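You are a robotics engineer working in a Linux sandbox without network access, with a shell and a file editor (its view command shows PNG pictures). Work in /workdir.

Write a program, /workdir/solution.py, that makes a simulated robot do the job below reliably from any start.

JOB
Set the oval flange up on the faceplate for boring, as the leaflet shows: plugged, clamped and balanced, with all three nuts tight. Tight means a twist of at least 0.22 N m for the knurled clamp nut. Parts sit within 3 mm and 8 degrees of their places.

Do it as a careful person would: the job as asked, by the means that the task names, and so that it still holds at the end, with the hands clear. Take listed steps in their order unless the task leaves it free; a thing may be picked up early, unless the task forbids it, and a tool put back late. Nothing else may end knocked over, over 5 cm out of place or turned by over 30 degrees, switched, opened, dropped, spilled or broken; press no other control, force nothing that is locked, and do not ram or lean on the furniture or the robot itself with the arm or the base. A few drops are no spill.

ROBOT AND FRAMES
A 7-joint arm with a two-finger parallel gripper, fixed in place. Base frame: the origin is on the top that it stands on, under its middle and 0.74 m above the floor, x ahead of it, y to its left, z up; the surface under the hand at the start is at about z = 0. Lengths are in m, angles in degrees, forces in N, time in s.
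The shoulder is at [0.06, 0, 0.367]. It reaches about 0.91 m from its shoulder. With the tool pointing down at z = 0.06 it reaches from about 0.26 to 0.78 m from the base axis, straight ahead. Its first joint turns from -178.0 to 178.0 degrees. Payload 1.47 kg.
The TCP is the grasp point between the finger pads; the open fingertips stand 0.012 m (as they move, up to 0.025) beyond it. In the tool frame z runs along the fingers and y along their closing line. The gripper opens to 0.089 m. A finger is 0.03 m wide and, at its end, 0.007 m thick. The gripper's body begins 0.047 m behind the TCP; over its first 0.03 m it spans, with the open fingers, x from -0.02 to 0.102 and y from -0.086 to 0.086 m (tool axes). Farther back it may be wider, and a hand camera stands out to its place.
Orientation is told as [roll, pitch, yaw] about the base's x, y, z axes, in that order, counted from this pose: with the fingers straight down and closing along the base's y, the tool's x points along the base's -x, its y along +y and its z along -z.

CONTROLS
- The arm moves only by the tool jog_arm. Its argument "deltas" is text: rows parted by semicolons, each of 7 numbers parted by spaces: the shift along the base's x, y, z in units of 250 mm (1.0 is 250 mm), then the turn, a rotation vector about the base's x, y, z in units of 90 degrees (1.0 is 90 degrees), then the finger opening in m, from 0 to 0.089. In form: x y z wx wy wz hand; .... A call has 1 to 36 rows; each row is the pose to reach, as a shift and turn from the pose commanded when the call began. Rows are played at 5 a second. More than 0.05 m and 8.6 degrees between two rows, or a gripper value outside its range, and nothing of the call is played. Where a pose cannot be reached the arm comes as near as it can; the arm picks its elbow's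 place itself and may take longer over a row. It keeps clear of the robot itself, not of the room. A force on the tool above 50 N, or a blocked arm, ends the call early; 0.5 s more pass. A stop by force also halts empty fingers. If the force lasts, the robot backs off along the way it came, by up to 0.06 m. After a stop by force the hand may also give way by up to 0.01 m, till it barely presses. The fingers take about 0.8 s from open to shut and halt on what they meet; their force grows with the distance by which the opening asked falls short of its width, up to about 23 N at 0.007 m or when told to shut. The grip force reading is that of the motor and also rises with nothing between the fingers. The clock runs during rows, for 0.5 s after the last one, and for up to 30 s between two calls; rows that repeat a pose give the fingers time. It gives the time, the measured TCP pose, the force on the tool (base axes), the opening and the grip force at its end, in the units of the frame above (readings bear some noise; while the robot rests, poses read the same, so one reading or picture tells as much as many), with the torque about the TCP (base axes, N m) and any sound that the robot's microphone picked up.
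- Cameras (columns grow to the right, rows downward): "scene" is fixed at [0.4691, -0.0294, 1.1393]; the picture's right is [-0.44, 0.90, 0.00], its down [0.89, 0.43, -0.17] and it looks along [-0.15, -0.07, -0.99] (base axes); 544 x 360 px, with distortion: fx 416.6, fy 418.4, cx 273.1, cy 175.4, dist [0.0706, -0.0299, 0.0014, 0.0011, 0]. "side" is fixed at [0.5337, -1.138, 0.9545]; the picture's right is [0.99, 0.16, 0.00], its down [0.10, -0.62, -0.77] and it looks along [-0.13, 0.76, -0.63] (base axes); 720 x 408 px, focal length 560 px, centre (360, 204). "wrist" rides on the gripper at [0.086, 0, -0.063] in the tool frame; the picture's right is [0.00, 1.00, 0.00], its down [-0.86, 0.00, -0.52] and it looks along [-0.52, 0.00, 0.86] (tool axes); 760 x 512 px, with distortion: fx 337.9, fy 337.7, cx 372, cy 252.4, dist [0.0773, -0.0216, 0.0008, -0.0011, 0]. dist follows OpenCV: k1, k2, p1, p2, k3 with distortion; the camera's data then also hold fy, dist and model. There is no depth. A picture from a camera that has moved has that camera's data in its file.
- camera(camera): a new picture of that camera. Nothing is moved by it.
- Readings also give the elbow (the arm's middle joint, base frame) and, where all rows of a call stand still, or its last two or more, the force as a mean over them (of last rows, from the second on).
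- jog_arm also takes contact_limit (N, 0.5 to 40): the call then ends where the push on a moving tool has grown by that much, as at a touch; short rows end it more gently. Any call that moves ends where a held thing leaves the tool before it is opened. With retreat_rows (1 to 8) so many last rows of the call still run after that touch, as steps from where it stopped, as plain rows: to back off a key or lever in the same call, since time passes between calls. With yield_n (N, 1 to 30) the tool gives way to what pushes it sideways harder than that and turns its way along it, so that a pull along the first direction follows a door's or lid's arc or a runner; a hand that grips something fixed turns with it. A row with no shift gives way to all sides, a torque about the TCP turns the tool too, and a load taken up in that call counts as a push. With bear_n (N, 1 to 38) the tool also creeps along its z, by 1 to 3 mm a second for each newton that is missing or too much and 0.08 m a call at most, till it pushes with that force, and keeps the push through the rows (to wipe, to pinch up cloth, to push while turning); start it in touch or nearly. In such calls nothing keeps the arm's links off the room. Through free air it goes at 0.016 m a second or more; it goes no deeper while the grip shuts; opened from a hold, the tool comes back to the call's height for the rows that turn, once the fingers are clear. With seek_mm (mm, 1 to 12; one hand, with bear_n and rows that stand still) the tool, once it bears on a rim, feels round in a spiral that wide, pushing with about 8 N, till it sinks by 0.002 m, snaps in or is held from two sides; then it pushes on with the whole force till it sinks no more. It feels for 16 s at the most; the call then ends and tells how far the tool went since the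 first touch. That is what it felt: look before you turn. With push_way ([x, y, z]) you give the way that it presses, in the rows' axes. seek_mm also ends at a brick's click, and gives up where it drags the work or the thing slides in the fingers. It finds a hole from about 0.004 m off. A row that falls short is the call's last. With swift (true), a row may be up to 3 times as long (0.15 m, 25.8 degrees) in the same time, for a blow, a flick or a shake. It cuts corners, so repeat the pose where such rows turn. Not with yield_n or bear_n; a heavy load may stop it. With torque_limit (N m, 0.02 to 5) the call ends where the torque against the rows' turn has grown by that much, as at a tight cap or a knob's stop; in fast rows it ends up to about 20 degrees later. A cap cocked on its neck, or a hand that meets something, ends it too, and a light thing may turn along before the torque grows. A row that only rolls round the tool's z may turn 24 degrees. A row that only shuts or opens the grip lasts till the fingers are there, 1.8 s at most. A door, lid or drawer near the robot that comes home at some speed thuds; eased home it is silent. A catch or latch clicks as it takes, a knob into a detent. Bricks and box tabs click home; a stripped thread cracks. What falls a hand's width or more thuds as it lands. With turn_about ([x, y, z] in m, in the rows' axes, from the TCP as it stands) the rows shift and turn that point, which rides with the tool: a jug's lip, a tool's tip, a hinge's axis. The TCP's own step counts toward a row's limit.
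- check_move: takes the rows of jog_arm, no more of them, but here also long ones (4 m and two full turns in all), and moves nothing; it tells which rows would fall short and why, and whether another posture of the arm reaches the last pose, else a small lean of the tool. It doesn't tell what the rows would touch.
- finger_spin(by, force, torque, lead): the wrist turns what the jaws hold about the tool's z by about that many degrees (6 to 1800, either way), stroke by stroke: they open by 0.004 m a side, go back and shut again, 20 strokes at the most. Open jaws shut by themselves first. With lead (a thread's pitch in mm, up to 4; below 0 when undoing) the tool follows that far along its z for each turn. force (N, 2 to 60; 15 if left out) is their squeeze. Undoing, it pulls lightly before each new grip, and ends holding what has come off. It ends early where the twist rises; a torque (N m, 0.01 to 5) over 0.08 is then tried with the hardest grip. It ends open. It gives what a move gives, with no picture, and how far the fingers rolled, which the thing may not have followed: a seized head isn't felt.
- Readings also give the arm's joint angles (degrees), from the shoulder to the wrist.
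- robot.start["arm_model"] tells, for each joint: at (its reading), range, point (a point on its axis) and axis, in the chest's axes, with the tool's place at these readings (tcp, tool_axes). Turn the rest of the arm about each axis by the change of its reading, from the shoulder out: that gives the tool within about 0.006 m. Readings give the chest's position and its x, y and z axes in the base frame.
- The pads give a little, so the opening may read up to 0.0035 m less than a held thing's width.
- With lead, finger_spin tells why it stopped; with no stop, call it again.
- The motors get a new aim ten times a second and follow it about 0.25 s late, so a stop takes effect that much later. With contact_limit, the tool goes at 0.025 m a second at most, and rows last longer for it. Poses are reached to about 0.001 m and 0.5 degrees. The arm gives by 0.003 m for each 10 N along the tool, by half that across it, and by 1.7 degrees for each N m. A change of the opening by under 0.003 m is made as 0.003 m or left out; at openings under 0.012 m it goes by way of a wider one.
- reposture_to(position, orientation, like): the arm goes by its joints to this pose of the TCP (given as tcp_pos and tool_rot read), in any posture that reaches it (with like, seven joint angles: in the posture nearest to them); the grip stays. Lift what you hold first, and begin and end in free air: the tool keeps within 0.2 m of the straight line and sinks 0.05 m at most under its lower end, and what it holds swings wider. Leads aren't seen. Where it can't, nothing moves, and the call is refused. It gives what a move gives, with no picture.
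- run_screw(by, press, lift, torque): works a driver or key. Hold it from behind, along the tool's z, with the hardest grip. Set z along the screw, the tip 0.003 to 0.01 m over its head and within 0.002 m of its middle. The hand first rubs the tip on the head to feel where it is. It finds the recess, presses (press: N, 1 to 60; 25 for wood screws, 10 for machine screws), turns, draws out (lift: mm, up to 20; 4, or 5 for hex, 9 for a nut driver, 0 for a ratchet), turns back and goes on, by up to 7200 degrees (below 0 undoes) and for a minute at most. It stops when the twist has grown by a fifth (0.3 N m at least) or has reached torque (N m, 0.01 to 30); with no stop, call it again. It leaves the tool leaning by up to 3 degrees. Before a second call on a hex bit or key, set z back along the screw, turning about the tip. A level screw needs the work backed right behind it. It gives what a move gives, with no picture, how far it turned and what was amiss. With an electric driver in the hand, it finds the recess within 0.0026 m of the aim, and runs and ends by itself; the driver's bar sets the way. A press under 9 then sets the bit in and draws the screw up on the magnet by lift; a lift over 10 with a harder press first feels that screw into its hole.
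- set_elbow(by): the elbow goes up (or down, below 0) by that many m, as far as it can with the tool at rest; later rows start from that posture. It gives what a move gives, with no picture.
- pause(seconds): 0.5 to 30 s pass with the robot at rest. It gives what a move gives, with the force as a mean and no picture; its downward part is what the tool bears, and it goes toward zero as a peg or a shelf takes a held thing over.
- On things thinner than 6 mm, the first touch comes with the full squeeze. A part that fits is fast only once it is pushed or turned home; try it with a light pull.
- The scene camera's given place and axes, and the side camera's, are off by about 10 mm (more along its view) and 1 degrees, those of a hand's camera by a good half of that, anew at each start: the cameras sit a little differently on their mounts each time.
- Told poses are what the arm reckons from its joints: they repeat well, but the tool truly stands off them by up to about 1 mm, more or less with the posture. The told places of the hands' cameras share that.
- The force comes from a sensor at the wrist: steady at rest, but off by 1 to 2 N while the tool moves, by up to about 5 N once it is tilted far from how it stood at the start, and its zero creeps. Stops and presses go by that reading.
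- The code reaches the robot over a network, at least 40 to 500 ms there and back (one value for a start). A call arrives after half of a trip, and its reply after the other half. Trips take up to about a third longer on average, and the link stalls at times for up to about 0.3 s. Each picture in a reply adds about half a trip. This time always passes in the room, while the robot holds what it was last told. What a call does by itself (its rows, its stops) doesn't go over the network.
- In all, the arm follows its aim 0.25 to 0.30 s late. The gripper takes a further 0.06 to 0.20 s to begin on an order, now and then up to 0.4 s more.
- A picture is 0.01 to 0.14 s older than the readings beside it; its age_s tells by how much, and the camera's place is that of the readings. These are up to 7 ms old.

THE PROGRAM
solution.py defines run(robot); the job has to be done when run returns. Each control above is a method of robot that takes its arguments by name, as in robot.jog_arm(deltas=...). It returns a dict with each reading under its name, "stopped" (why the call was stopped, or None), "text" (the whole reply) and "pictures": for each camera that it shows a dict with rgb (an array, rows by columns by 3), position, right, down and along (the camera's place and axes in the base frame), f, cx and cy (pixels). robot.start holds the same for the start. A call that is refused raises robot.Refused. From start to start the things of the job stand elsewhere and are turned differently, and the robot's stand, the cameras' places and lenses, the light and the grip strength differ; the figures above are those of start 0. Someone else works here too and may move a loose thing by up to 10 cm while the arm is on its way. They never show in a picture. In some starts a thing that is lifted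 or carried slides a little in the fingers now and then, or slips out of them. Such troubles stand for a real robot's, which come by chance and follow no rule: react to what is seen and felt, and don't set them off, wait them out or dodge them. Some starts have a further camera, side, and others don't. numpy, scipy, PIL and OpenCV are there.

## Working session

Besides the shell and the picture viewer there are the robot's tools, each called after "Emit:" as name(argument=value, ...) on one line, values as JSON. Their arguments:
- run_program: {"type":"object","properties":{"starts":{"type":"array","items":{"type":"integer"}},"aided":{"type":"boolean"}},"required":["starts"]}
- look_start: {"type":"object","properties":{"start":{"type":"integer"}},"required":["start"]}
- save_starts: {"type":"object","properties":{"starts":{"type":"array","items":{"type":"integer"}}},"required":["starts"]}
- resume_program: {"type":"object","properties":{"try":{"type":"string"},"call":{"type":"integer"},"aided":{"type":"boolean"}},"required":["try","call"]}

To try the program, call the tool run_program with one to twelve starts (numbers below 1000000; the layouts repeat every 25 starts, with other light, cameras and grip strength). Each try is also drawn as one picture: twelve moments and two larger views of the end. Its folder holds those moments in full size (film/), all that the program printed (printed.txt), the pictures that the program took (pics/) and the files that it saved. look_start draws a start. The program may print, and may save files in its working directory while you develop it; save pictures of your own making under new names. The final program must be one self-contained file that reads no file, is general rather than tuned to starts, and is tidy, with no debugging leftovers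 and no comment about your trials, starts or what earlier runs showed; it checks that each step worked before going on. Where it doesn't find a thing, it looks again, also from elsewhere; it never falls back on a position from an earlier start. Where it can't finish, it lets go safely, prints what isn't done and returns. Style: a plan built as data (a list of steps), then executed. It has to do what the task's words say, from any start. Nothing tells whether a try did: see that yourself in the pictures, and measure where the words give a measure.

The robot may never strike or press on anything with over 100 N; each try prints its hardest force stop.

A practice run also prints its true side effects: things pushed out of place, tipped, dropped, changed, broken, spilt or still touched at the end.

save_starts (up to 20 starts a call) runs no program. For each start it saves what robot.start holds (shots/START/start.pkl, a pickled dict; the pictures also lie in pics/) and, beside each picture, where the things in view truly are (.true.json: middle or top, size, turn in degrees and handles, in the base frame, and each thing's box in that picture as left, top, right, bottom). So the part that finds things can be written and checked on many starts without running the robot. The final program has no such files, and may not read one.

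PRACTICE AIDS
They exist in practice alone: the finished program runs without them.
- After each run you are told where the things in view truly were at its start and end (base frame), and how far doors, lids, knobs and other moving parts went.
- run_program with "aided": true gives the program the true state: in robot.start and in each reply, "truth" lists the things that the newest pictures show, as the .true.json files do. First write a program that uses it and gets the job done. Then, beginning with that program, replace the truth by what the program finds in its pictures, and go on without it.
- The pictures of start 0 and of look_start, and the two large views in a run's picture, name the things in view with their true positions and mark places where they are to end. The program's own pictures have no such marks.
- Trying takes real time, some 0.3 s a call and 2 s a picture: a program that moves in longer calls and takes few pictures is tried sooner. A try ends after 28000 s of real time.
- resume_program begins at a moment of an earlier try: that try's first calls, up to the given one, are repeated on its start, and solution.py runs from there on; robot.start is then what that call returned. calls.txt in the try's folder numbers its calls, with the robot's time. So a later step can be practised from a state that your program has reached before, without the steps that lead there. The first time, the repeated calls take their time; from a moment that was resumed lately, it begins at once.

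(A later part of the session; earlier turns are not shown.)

```bash
cd /workdir; ls dev dev/src; wc -l dev/src/*.py; ls runs | tail -20; free -m
```

```text
dev:
a1.py
a2.py
a3.py
a4.py
a5.py
a6.py
base.py
bench0.pkl
bench1.pkl
bench10.pkl
bench11.pkl
bench2.pkl
bench3.pkl
bench4.pkl
bench5.pkl
bench6.pkl
bench7.pkl
bench8.pkl
bench9.pkl
build.sh
cal0.pkl
cal0.py
cal1.pkl
cal1.py
cals.pkl
col.py
cols.pkl
dbg.py
drop.py
e1.py
e2.py
e3.py
e4.py
e5.py
e6.py
ed.py
exp2.py
exp3.py
exp4.py
exp5.py
exp_survey.py
geo.py
lg.sh
o1.txt
o2.txt
plates.pkl
prof.py
rv.py
sol.py
spots.pkl
src
src_014
st.py
t1.py
t10.py
t11.py
t12.py
t13.py
t14.py
t15.py
t16.py
t17.py
t18.py
t19.py
t2.py
t20.py
t21.py
t22.py
t3.py
t4.py
t5.py
t6.py
t7.py
t8.py
t9.py
tr.py
wrap.py

dev/src:
a_shapes.py
b_view.py
b_xsearch.py
c_hand.py
c_room.py
d_arm.py
e_job.py
f_job.py
  287 dev/src/a_shapes.py
  331 dev/src/b_view.py
  174 dev/src/b_xsearch.py
  137 dev/src/c_hand.py
  301 dev/src/c_room.py
  122 dev/src/d_arm.py
  149 dev/src/e_job.py
  418 dev/src/f_job.py
 1919 total
011_start0
012_start50
012_start52
012_start53
012_start57
012_start59
012_start61
013_start50
014_start53
014_start57
014_start59
014_start75
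014_start76
014_start78
014_start79
014_start80
014_start81
014_start82
014_start83
014_start85
               total        used        free      shared  buff/cache   available
Mem:            3984         346        3423          13         436        3638
Swap:              0           0           0
```

```bash
cd /workdir/dev; cat src/a_shapes.py src/b_view.py
```

```text
"""Sets the oval flange up on the faceplate for boring, in the order of the leaflet.

The hand camera is calibrated on the faceplate, and the bench is surveyed. Then each step of
PLAN fetches one part, fits it and checks it. Things are found by matching their outlines and
colours to the pictures. Lengths are in m and angles in degrees, but drawings are in mm.
"""
import re
from contextlib import suppress
from dataclasses import dataclass, field, replace
from functools import cache, cached_property
from itertools import product

import cv2
import numpy as np
from scipy.ndimage import map_coordinates, maximum_filter
from scipy.optimize import least_squares
from scipy.spatial import ConvexHull, cKDTree
from scipy.spatial.transform import Rotation

MM = 0.001


# ---------------------------------------------------------------- poses

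def pose(at=(0, 0, 0), yaw=0.0, pitch=0.0):
    """A 4x4 pose: pitched about y, then turned about z, then shifted."""
    (cy, cp), (sy, sp) = np.cos(np.radians((yaw, pitch))), np.sin(np.radians((yaw, pitch)))
    return np.array([[cy * cp, -sy, cy * sp, at[0]], [sy * cp, cy, sy * sp, at[1]], [-sp, 0, cp, at[2]], [0, 0, 0, 1]])


def nudge(six):
    """A 4x4 pose from a shift and a rotation vector in radians."""
    T = np.eye(4)
    T[:3, :3] = cv2.Rodrigues(np.array(six[3:], float))[0]
    T[:3, 3] = six[:3]
    return T


def apply(T, points):
    return np.asarray(points) @ T[:3, :3].T + T[:3, 3]


def inverse(T):
    return np.linalg.inv(T)


def heading(vector):
    return np.degrees(np.arctan2(vector[1], vector[0]))


def towards(angle):
    return np.array([np.cos(np.radians(angle)), np.sin(np.radians(angle)), 0.0])


def wrap(angle, period=360):
    return (angle + period / 2) % period - period / 2


def apart(a, b):
    """The distance between two points, seen from above."""
    return np.hypot(a[0] - b[0], a[1] - b[1])


UP = np.array([0.0, 0.0, 1.0])


# ---------------------------------------------------------------- shapes

class Solid:
    """A convex body of one colour, given by its corners."""

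    def __init__(self, corners, colour=None):
        self.corners = np.asarray(corners, float) * MM
        self.colour = colour
        self.hull = ConvexHull(self.corners)
        self.planes = np.unique(self.hull.equations.round(6), axis=0)

    def blocks(self, points, eye):
        """Which of the points this body hides from the eye."""
        normals, offsets = self.planes[:, :3].T, self.planes[:, 3]
        depth = -(points @ normals + offsets + 0.2 * MM)
        slope = (eye - points) @ normals
        cut = depth / np.where(slope == 0, 1e-12, slope)
        return np.where(slope < 0, cut, 0).max(1) < np.where(slope >= 0, cut, 1).min(1)

    def skin(self, spacing):
        """Points spread over the surface, about that far apart."""
        points = [self.corners]
        for a, b, c in self.corners[self.hull.simplices]:
            n = int(max(np.linalg.norm(b - a), np.linalg.norm(c - a), np.linalg.norm(c - b)) / spacing) + 1
            i, j = np.triu_indices(n + 1)
            points.append(a + np.outer(i / n, b - a) + np.outer(1 - j / n, c - a))
        points = np.vstack(points)
        return points[np.unique((points / spacing).round(), axis=0, return_index=True)[1]]


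def circle(radius, x=0.0, count=40):
    angles = np.linspace(0, 2 * np.pi, count, endpoint=False)
    return np.c_[x + radius * np.cos(angles), radius * np.sin(angles)]


def at_height(outline, z):
    return np.c_[outline, np.full(len(outline), z)]


def lathe(colour, *rings):
    """A turned body through rings of (radius, height)."""
    return Solid(np.vstack([at_height(circle(r), z) for r, z in rings]), colour)


def disc(colour, radius, low, high, chamfer=0.6):
    return lathe(colour, (radius - chamfer, low), (radius, low + chamfer),
                 (radius, high - chamfer), (radius - chamfer, high))


def slab(colour, outline, low, high):
    return Solid(np.vstack([at_height(outline, low), at_height(outline, high)]), colour)


def block(x, y, z, colour=None):
    return Solid([(a, b, c) for a in x for b in y for c in z], colour)


@dataclass(eq=False)
class Shape:
    """A thing as drawn: its bodies, the main one first, and its bores as (x, radius, low, high).

    A part is gripped across `width` on the band between two heights, and has a `stem` that goes
    into a hole. Its look repeats after a turn of `period` (0 if it is round), and `two_faced`
    parts have no wrong side up.
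    """
    name: str
    solids: list
    bores: list = field(default_factory=list)
    width: float = 0
    band: tuple = (0, 0)
    stem: float = 0
    period: float = 0
    two_faced: bool = False

    @cached_property
    def corners(self):
        return np.vstack([solid.corners for solid in self.solids])

    @cached_property
    def height(self):
        return self.corners[:, 2].max()

    @cached_property
    def radius(self):
        return np.hypot(*self.corners[:, :2].T).max()

    @cached_property
    def middle(self):
        return UP * self.height / 2

    @cached_property
    def bulk(self):
        return np.linalg.norm(self.corners - self.middle, axis=1).max()

    @cached_property
    def skin(self):
        spacing = np.clip(self.radius / 35, 2.5 * MM, 8 * MM)
        return np.vstack([solid.skin(spacing) for solid in self.solids])


BUSH = Shape('locating bush', [disc('copper', 13, 12, 22, 0.9), disc('copper', 9, 0, 12.5, 0.9)],
             [(0, 5.4, 1, 21)], width=26 * MM, band=(12, 22), stem=12 * MM)
BUTTON = Shape('rest button', [disc('black', 9, 12, 22), disc('black', 5, 0, 12.5, 0.9)],
               width=18 * MM, band=(12, 22), stem=12 * MM)
FLANGE = Shape('oval flange',
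               [slab('steel', np.vstack([circle(15, -40), circle(25), circle(15, 40)]), 0.3, 11.7),
                disc('steel', 16, 11, 28)],
               [(0, 9, 1, 27), (-40, 5.5, 1, 11), (40, 5.5, 1, 11)], width=32 * MM, band=(12, 28), period=180)
PLUG = Shape('locating plug', [lathe('red', (9, 22.3), (9, 40.5), (7.5, 42)),
                               lathe('steel', (2, 0), (5, 5), (5, 22.8))], width=18 * MM, band=(22, 42), stem=22 * MM)
POST = Shape('heel post', [disc('steel', 10, 12, 34), disc('steel', 5, 0, 12.5, 0.9),
                           lathe('steel', (3.5, 33.5), (3.5, 39.5), (2, 41))],
             width=20 * MM, band=(12, 34), stem=12 * MM)
STRAP = Shape('strap clamp',
              [slab('blue', [(-33, -12), (21, -12), (33, -6), (33, 6), (21, 12), (-33, 12)], 0.2, 9.8)],
              [(7, 5.6, 1, 9), (-23, 4.2, 1, 9)], width=24 * MM, band=(0, 10), period=360, two_faced=True)
LARGE_WEIGHT = Shape('large balance weight', [disc('green', 28, 0, 14)], [(0, 5.5, 1, 13)],
                     width=56 * MM, band=(0, 14), two_faced=True)
SMALL_WEIGHT = Shape('small balance weight', [disc('green', 21, 0, 14)], [(0, 5.5, 1, 13)],
                     width=42 * MM, band=(0, 14), two_faced=True)
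WASHER = Shape('clamp washer', [disc('steel', 12, 0, 5, 0.4)], [(0, 5.5, 0.8, 4.2)],
               width=24 * MM, band=(0, 5), two_faced=True)
NUT = Shape('clamp nut', [disc('brass', 15, 6, 18), disc('brass', 10, 0, 6.5)], [(0, 5.2, 1, 17)],
            width=30 * MM, band=(6, 18))
PARTS = [BUSH, BUTTON, FLANGE, PLUG, POST, STRAP, LARGE_WEIGHT, SMALL_WEIGHT, WASHER, NUT]

LOW_RACK = Shape('low rack', [block((-95, 95), (-22.5, 22.5), (0, 20), 'pine')], period=180)
TALL_RACK = Shape('tall rack', [block((-95, 95), (-22.5, 22.5), (0, 30), 'pine')], period=180)
HOLDER = Shape('washer holder', [block((-70, 70), (-21, 21), (0, 12), 'pine')], period=180)
PEGS = Shape('pegs', [slab(None, circle(4.5, x, 12), 12, 26) for x in (-48, 0, 48)])
PEG_SHOULDER = 20 * MM
SHEET = Shape('leaflet', [Solid([(x, y, z) for x in (-210, 210) for y, z in ((0, 1), (2, 1), (153, 258), (155, 258))])])
PROP = Shape('leaflet prop', [Solid([(x, y, z) for x in (-175, 175) for y, z in ((4, 0), (200, 0), (150, 240))])])
STAND = Shape('robot stand', [block((-140, 135), (-135, 210), (70, 100)), slab(None, circle(110), 0, 70),
                              slab(None, circle(75), 100, 400), slab(None, circle(40) + (-110, 150), 100, 600)])

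# The faceplate's frame lies in its face, with x towards the outer bush hole. It stands in the middle of
# the bench, which has walls along two sides; these are given as planes in that frame.
FACE_HEIGHT = 46 * MM
FACEPLATE = Shape('faceplate', [slab('steel', circle(110, count=90), -22, 0)])
BENCH_SIZE = np.array([1.3, 0.8])
WALLS = np.array([[0, -1, 0, 0.42], [1, 0, 0, 0.7]])
STUDS = [(40, 44, 49), (40, -44, 49), (-72, 0, 45)]
STUD_SHAPES = Shape('studs', [slab('steel', circle(5, count=12) + (x, y), 0, top) for x, y, top in STUDS])


def face_marks():
    """The scribed rings and the edges of the slots: points, directions across, and which are lines."""
    points, across, lines = [], [], []
    for radius in (55, 100):
        ring = circle(1, count=90)
        points += list(ring * radius)
        across += list(ring)
        lines += [True] * len(ring)
    for angle in (180, 125, -125):
        u, v = towards(angle)[:2], towards(angle + 90)[:2]
        edges = [(r * u + 5 * side * v, side * v) for r in np.linspace(39, 93, 16) for side in (1, -1)]
        edges += [(r * u + s * v, side * u) for r, side in ((36, -1), (96, 1)) for s in np.linspace(-3, 3, 5)]
        points += [point for point, _ in edges]
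        across += [normal for _, normal in edges]
        lines += [False] * len(edges)
    return at_height(np.array(points), 0) * MM, at_height(np.array(across), 0), np.array(lines)


MARKS, MARKS_ACROSS, MARK_IS_LINE = face_marks()


@dataclass(eq=False)
class Thing:
    """A shape at a place, and how well that matched the picture."""
    shape: Shape
    T: np.ndarray
    score: float = 0.0

    @cached_property
    def middle(self):
        return apply(self.T, self.shape.middle)

    @property
    def band_middle(self):
        return apply(self.T, UP * np.mean(self.shape.band) * MM)

    @property
    def skin(self):
        return apply(self.T, self.shape.skin)

    @property
    def upright(self):
        return self.T[2, 2] > 0.97

    @property
    def standing(self):
        return abs(self.T[2, 2]) > 0.97

    @property
    def landmarks(self):
        """Points just inside the main body."""
        corners = self.shape.solids[0].corners
        return apply(self.T, 0.2 * corners.mean(0) + 0.8 * corners[::len(corners) // 16 or 1])

    def holds(self, points, margin):
        """Which of the points lie within that margin of the thing's bodies, bores included."""
        points = apply(inverse(self.T), points)
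        return np.any([(points @ solid.planes[:, :3].T + solid.planes[:, 3]).max(1) < margin
                       for solid in self.shape.solids], axis=0)

    def overlaps(self, other):
        return (apart(self.middle, other.middle) < self.shape.radius + other.shape.radius + 0.02
                and max(self.holds(other.skin, -MM).mean(), other.holds(self.skin, -MM).mean()) > 0.04)

    def hides(self, points, eye):
        """Which of the points this thing hides from the eye."""
        rays, way = points - eye, self.middle - eye
        nearest = rays * np.clip(rays @ way / (rays * rays).sum(1), 0, 1)[:, None]
        if np.linalg.norm(nearest - way, axis=1).min() > self.shape.bulk:
            return np.zeros(len(points), bool)
        back = inverse(self.T)
        points, eye = apply(back, points), apply(back, eye)
        return np.any([solid.blocks(points, eye) for solid in self.shape.solids], axis=0)


# ---------------------------------------------------------------- pictures

# Each colour as a tolerance and a track through log(red / green), log(green / blue), from shine
# to shade, taken against the faceplate's grey.
COLOURS = {
    'steel': (0.075, [(-0.18, -0.18), (-0.06, -0.08)]),
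    'black': (0.075, [(-0.14, -0.18), (-0.05, -0.1)]),
    'copper': (0.08, [(0.3, 0.36), (0.42, 0.5), (0.62, 0.95)]),
    'brass': (0.11, [(-0.15, 0.35), (0.1, 0.55), (0.3, 1.0)]),
    'red': (0.14, [(0.42, 0.0), (0.75, 0.22), (0.88, 0.6)]),
    'green': (0.16, [(-0.35, 0.1), (-0.8, 0.42), (-0.55, 0.68)]),
    'blue': (0.1, [(-0.27, -0.3), (-0.58, -0.47)]),
    'pine': (0.04, [(0.1, 0.21), (0.14, 0.29), (0.2, 0.42)]),
    'bench': (0.06, [(0.14, 0.12), (0.23, 0.26)]),
}
METALS = ('steel', 'copper', 'brass')


class View:
    """A picture with its camera; `trim` takes the told place of the camera to the true one."""

    def __init__(self, picture, trim=np.eye(4), neutral=np.zeros(2)):
        self.rgb = np.asarray(picture['rgb'])[..., :3]
        self.focal = np.array([picture['f'], picture.get('fy', picture['f'])])
        self.centre = np.array([picture['cx'], picture['cy']])
        self.dist = np.array(picture.get('dist', np.zeros(5)), float)
        self.told = np.eye(4)
        self.told[:3, :3] = Rotation.from_matrix(
            np.array([picture['right'], picture['down'], picture['along']]).T).as_matrix()
        self.told[:3, 3] = picture['position']
        self.T = self.told @ trim
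        self.neutral = neutral
        self.screens = []
        self.colour_maps = {}

    @property
    def eye(self):
        return self.T[:3, 3]

    def project(self, points, T=None):
        T = self.T if T is None else T
        local = (np.asarray(points) - T[:3, 3]) @ T[:3, :3]
        x, y = np.moveaxis(local[..., :2] / np.maximum(local[..., 2:], 1e-3), -1, 0)
        k1, k2, p1, p2, k3 = self.dist
        r2 = np.minimum(x * x + y * y, 2.5)
        gain = 1 + r2 * (k1 + r2 * (k2 + r2 * k3))
        bent = np.stack([x * gain + 2 * p1 * x * y + p2 * (r2 + 2 * x * x),
                         y * gain + 2 * p2 * x * y + p1 * (r2 + 2 * y * y)], -1)
        return bent * self.focal + self.centre

    def frames(self, uv, margin=3):
        height, width = self.rgb.shape[:2]
        return ((uv >= margin) & (uv < np.array([width, height]) - margin)).all(-1)

    def sees(self, points):
        """Which points lie in the picture and behind none of the things that screen it."""
        seen = self.frames(self.project(points))
        for screen in self.screens:
            if seen.any():
                seen[seen] = ~screen.hides(points[seen], self.eye)
        return seen

    def sample(self, image, uv):
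        flat = np.clip(uv, -10, 2000).astype(np.float32).reshape(-1, uv.shape[-2], 2)
        return cv2.remap(image, flat, None, cv2.INTER_LINEAR).reshape(uv.shape[:-1] + image.shape[2:])

    def pixel_size(self, point):
        return (point - self.eye) @ self.T[:3, 2] / self.focal[0]

    @cached_property
    def grey(self):
        return cv2.GaussianBlur(np.float32(self.rgb).mean(2), (0, 0), 0.7)

    @cached_property
    def slopes(self):
        """Gradients of brightness and of two colour differences, relative to the local brightness."""
        red, green, blue = cv2.split(np.float32(self.rgb))
        layers = [self.grey] + [cv2.GaussianBlur(layer, (0, 0), 1.1) for layer in
                                (1.2 * (red - blue), 2.0 * green - red - blue)]
        layers = cv2.merge(layers)
        level = cv2.GaussianBlur(self.grey, (0, 0), 3)[..., None] + 30
        return [cv2.Sobel(layers, cv2.CV_32F, dx, 1 - dx, scale=1 / 8) / level for dx in (1, 0)]

    @cached_property
    def grain(self):
        """The gradient that noise and texture alone give."""
        gx, gy = self.slopes
        return float(np.sqrt(np.median((gx * gx + gy * gy).sum(2)))) + 0.002

    @cached_property
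    def edges(self):
        """Each pixel's edge direction as a doubled angle; its length nears 1 on a clear edge."""
        gx, gy = self.slopes
        power = (gx * gx + gy * gy).sum(2) + (2 * self.grain) ** 2
        return cv2.merge([(gx * gx - gy * gy).sum(2) / power, 2 * (gx * gy).sum(2) / power])

    @cached_property
    def chroma(self):
        red, green, blue = cv2.split(np.log(cv2.GaussianBlur(np.float32(self.rgb), (0, 0), 1.0) + 6))
        return cv2.merge([red - green, green - blue])

    def likeness(self, colour, uv):
        """How like that colour these pixels are, from 0 to 1; glare passes for any metal."""
        if colour not in self.colour_maps:
            tolerance, track = COLOURS[colour]
            chart = np.ones((512, 512), np.uint8)
            cv2.polylines(chart, [(256 + 200 * (track + self.neutral)).astype(np.int32)], False, 0)
            chart = np.exp(-(cv2.distanceTransform(chart, cv2.DIST_L2, 5) / 200 / tolerance) ** 2)
            glare = (self.rgb[..., 0] > 245) * np.float32(0.6 * (colour in METALS))
            self.colour_maps[colour] = np.uint8(255 * np.maximum(self.sample(chart, 256 + 200 * self.chroma), glare))
        return self.sample(self.colour_maps[colour], uv) / np.float32(255)

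    def agreement(self, uv, normals):
        """How well the picture has edges at these pixels that lie across these normals."""
        doubled = np.stack([normals[..., 0] ** 2 - normals[..., 1] ** 2, 2 * normals.prod(-1)], -1)
        return (self.sample(self.edges, uv) * doubled).sum(-1)

    def normals(self, points, across, along):
        """The picture's normals of edges that run along `along`, pointing the way of `across`."""
        uv = self.project(points)
        tangent = self.project(points + 1e-4 * along) - uv
        normal = tangent[:, ::-1] * (1, -1) / (np.linalg.norm(tangent, axis=1, keepdims=True) + 1e-12)
        return normal * np.sign(((self.project(points + 1e-4 * across) - uv) * normal).sum(1, keepdims=True))


def crest(response, offsets, least, reach):
    """Per row, the offset of the strongest peak near zero, and whether there is one."""
    inner = response[:, 1:-1]
    peaks = (inner >= response[:, :-2]) & (inner > response[:, 2:]) & (inner > least)
    best = (peaks * inner * np.exp(-(offsets[1:-1] / reach) ** 2)).argmax(1)
    rows = np.arange(len(best))
    before, here, after = (response[rows, best + k] for k in range(3))
    fine = 0.5 * (before - after) / np.minimum(before - 2 * here + after, -1e-9)
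    return offsets[best + 1] + np.clip(fine, -1, 1) * (offsets[1] - offsets[0]), peaks.any(1)


def outline(thing, view, count=110):
    """The visible edges of a thing: points in its own frame, and their normals in the picture."""
    shape, T = thing.shape, thing.T
    eye = apply(inverse(T), view.eye)
    loops = []
    for solid in shape.solids:
        uv = view.project(apply(T, solid.corners))
        loops.append((solid, solid.corners[cv2.convexHull(uv.astype(np.float32), returnPoints=False)[:, 0]]))
    for x, radius, low, high in shape.bores:
        for z, side in ((high, 1), (low, -1)):
            ray = eye - np.array([x, 0, z]) * MM
            if side * ray[2] > 0.3 * np.linalg.norm(ray):
                rim = at_height(circle(radius, x, 24), z) * MM
                owner = min(shape.solids, key=lambda s: (rim @ s.planes[:, :3].T + s.planes[:, 3]).max())
                loops.append((owner, rim))
    rings = [np.vstack([loop, loop[:1]]) for _, loop in loops]
    runs = [np.diff(view.project(apply(T, ring)), axis=0) for ring in rings]
    lengths = [np.r_[0, np.linalg.norm(run, axis=1).cumsum()] + 1e-9 * np.arange(len(run) + 1) for run in runs]
    spacing = max(sum(length[-1] for length in lengths) / count, 1.0)
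    points, normals = [], []
    for (owner, _), ring, run, length in zip(loops, rings, runs, lengths):
        stations = np.arange(spacing / 2, length[-1], spacing)
        index = np.searchsorted(length, stations) - 1
        span = np.diff(length)[index, None]
        here = ring[index] + (ring[index + 1] - ring[index]) * (stations[:, None] - length[index, None]) / span
        free = np.ones(len(here), bool)
        for solid in shape.solids:
            if solid is not owner and len(here):
                free &= ~solid.blocks(here, eye)
        points.append(here[free])
        normals.append((run[index, ::-1] * (1, -1) / span)[free])
    return np.vstack(points), np.vstack(normals)


def visible_outline(thing, view):
    """The part of the outline that the view shows, and what share of the whole that is."""
    points, normals = outline(thing, view)
    seen = view.sees(apply(thing.T, points))
    return points[seen], normals[seen], seen.sum() / max(len(seen), 1)


def match(thing, view):
    """How well the outline lies on edges, from 0 to 1; an outline that is mostly hidden counts less."""
    points, normals, share = visible_outline(thing, view)
    if len(points) < 8:
        return 0.0
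    agreement = view.agreement(view.project(apply(thing.T, points)), normals)
    return float(agreement.mean() * min(1, share / 0.6))


def slide(thing, view, reach, axes=np.eye(3)[:2]):
    """The thing, shifted along two axes by up to `reach` to where its outline matches best."""
    points, normals, share = visible_outline(thing, view)
    if len(points) < 8:
        return Thing(thing.shape, thing.T)
    points = apply(thing.T, points)
    uv = view.project(points)
    rates = np.array([view.project(points + axis * MM) - uv for axis in axes]) / MM
    steps = np.linspace(-reach, reach, 2 * int(min(reach / view.pixel_size(thing.middle) / 1.3, 14) + 1) + 1)
    shifts = np.stack(np.meshgrid(steps, steps), -1).reshape(-1, 2)
    scores = view.agreement(uv + np.tensordot(shifts, rates, 1), normals).mean(1) * min(1, share / 0.6)
    best = scores.argmax()
    return Thing(thing.shape, pose(shifts[best] @ axes) @ thing.T, float(scores[best]))


def refine(thing, views, play, frame=np.eye(4), reaches=(3.0, 2.0, 1.3)):
    """Fits a thing's outline to the edges of some views.

    `play` tells how far it may be off: three shifts in mm and three turns in degrees, along the
    axes of `frame` and about the thing's middle.
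    """
    scale = np.r_[np.array(play[:3]) * MM, np.radians(play[3:])]
    pivot = frame.copy()
    pivot[:3, 3] = thing.middle
    local = inverse(pivot) @ thing.T
    state = np.zeros(6)
    for reach in reaches:
        now = Thing(thing.shape, pivot @ nudge(state * scale) @ local)
        moved = [pivot @ nudge((state + 0.01 * unit) * scale) @ local for unit in np.eye(6)]
        rates, gaps = [np.zeros((0, 6))], [np.zeros(0)]
        for view in views:
            points, normals, _ = visible_outline(now, view)
            if len(points) < 8:
                continue
            uv = view.project(apply(now.T, points))
            offsets = np.arange(-reach - 0.5, reach + 0.6, 0.5)
            line = uv[:, None] + offsets[:, None] * normals[:, None]
            gx, gy = (view.sample(slope, line) for slope in view.slopes)
            steepness = np.linalg.norm(gx * normals[:, :1, None] + gy * normals[:, 1:, None], axis=2)
            gap, found = crest(steepness, offsets, 2 * view.grain, reach)
            rate = [((view.project(apply(T, points)) - uv) * normals).sum(1) / 0.01 for T in moved]
            rates.append(np.array(rate).T[found])
            gaps.append(gap[found])
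        rates, gaps, step = np.vstack(rates), np.concatenate(gaps), np.zeros(6)
        for softness in (reach, reach / 2, 0.5):
            weighted = rates.T * 0.3 / (1 + ((gaps - rates @ step) / softness) ** 2)
            step = np.linalg.solve(weighted @ rates + np.eye(6), weighted @ gaps - state)
        state = state + step
    result = Thing(thing.shape, pivot @ nudge(state * scale) @ local)
    result.score = float(np.mean([match(result, view) for view in views]))
    return result


# ---------------------------------------------------------------- the faceplate

def level_grid(xs, ys, z):
    return np.stack(np.broadcast_arrays(xs[None], ys[:, None], z), -1)


def spot_faceplate(view, near=(0.35, 0.0), reach=0.7):
    """A score and the rough pose of the faceplate, from the pattern of its dark slots and holes."""
    span = np.arange(-reach, reach, 2.5 * MM)
    grid = level_grid(near[0] + span, near[1] + span, FACE_HEIGHT)
    flat = np.log(view.sample(view.grey, view.project(grid)) + 15)
    dark = np.minimum(cv2.morphologyEx(flat, cv2.MORPH_BLACKHAT, np.ones((11, 11), np.uint8)), 0.6)
    dark = cv2.GaussianBlur(dark, (0, 0), 1)
    fine = np.zeros((425, 425), np.float32)
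    for angle in (180, 125, -125):
        u, v = towards(angle)[:2], towards(angle + 90)[:2]
        corners = np.array([36 * u + 5 * v, 96 * u + 5 * v, 96 * u - 5 * v, 36 * u - 5 * v])
        cv2.fillConvexPoly(fine, (212 + 2 * corners).round().astype(np.int32), 1)
    for x, y, r in ((0, 0, 9), (80, 0, 9), (40, 17, 5), (40, -17, 5), (40, 74, 5), (40, -74, 5)):
        cv2.circle(fine, (212 + 2 * x, 212 + 2 * y), 2 * r, 0.7, -1)
    pattern = cv2.GaussianBlur(cv2.resize(fine, (85, 85), interpolation=cv2.INTER_AREA), (0, 0), 1)
    inside = (np.hypot(*(np.indices(pattern.shape) - 42)) < 41).astype(np.float32)
    mean, power = (cv2.filter2D(layer, -1, inside / inside.sum()) for layer in (dark, dark * dark))
    spread = np.sqrt((abs(power - mean * mean) + 4e-4) * inside.sum())
    best = (-1.0, None)
    for yaw in range(0, 360, 4):
        turned = cv2.warpAffine(pattern, cv2.getRotationMatrix2D((42, 42), -yaw, 1), (85, 85))
        turned = (turned - turned[inside > 0].mean()) * inside
        _, score, _, (column, row) = cv2.minMaxLoc(cv2.filter2D(dark, -1, turned / np.linalg.norm(turned)) / spread)
        if score > best[0]:
            best = (score, pose(grid[row, column], yaw))
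    return best


def find_marks(view, plate, reach):
    """Where the view shows the faceplate's marks: their points, pixels and normals."""
    points = apply(plate, MARKS)
    across = MARKS_ACROSS @ plate[:3, :3].T
    normals = view.normals(points, across, np.cross(UP, across))
    uv = view.project(points)
    offsets = np.arange(-reach - 2, reach + 2.1, 0.25)
    line = uv[:, None] + offsets[:, None] * normals[:, None]
    grey = map_coordinates(view.grey, [line[..., 1], line[..., 0]], order=3, mode='nearest') + 10
    rise = (grey[:, 10:-6] - grey[:, 6:-10]) / grey.mean(1, keepdims=True)
    dip = (grey[:, 14:-2] + grey[:, 2:-14]) / (2 * grey[:, 8:-8]) - 1
    gap, found = crest(np.where(MARK_IS_LINE[:, None], dip / 0.025, rise / 0.07), offsets[8:-8], 1, 2 * reach)
    found &= view.sees(points + UP * 0.3 * MM)
    return MARKS[found], (uv + gap[:, None] * normals)[found], normals[found]


def locate_faceplate(view, plate, reaches=(3, 1.5), lean=1e-4):
    """The faceplate's pose as this view shows it, and the number of marks that agree with it."""
    for reach in reaches:
        marks, pixels, normals = find_marks(view, plate, reach)

        def misfit(x):
            seen = view.project(apply(plate @ nudge(x), marks))
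            return np.r_[((seen - pixels) * normals).sum(1), x / (0.01, 0.01, 0.01, lean, lean, 0.1)]

        fit = least_squares(misfit, np.zeros(6), x_scale=MM, loss='soft_l1', f_scale=0.3, ftol=1e-3)
        plate = plate @ nudge(fit.x)
    return plate, int((abs(fit.fun[:-6]) < 0.6).sum())


def calibrate(views, near):
    """The camera's trim and the faceplate's pose that suit all views best; None if too few show it."""
    sightings = []
    for view in views:
        if view.sees(apply(near, MARKS) + UP * MM).mean() > 0.7:
            _, rough = spot_faceplate(view, near[:2, 3], 0.17)
            for depth in (0, 0.018, -0.018):
                seen, count = locate_faceplate(view, pose(depth * view.T[:3, 2]) @ rough, (8, 4, 2), lean=0.03)
                if count > 0.55 * len(MARKS):
                    sightings.append((view, seen))
                    break
    if len(sightings) < 4:
        return None
    found = [(view, *find_marks(view, seen, 1.5)) for view, seen in sightings]
    near = sightings[0][1]

    def unpack(x):
        return nudge(x[:6]), pose(x[6:9], np.degrees(x[9]))

    def misfit(x):
        trim, plate = unpack(x)
        gaps = [((view.project(apply(plate, marks), view.told @ trim) - pixels) * normals).sum(1)
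                for view, marks, pixels, normals in found]
        return np.r_[0.05 * np.concatenate(gaps), x[:6] / np.repeat([0.1, 0.2], 3), (x[8] - FACE_HEIGHT) / (0.7 * MM)]

    x = least_squares(misfit, np.r_[np.zeros(6), near[:3, 3], np.radians(heading(near[:, 0]))], x_scale=MM).x
    fit = least_squares(misfit, x, x_scale=MM, loss='soft_l1', f_scale=0.05)
    return unpack(fit.x) if np.median(abs(fit.fun)) < 0.05 else None
```

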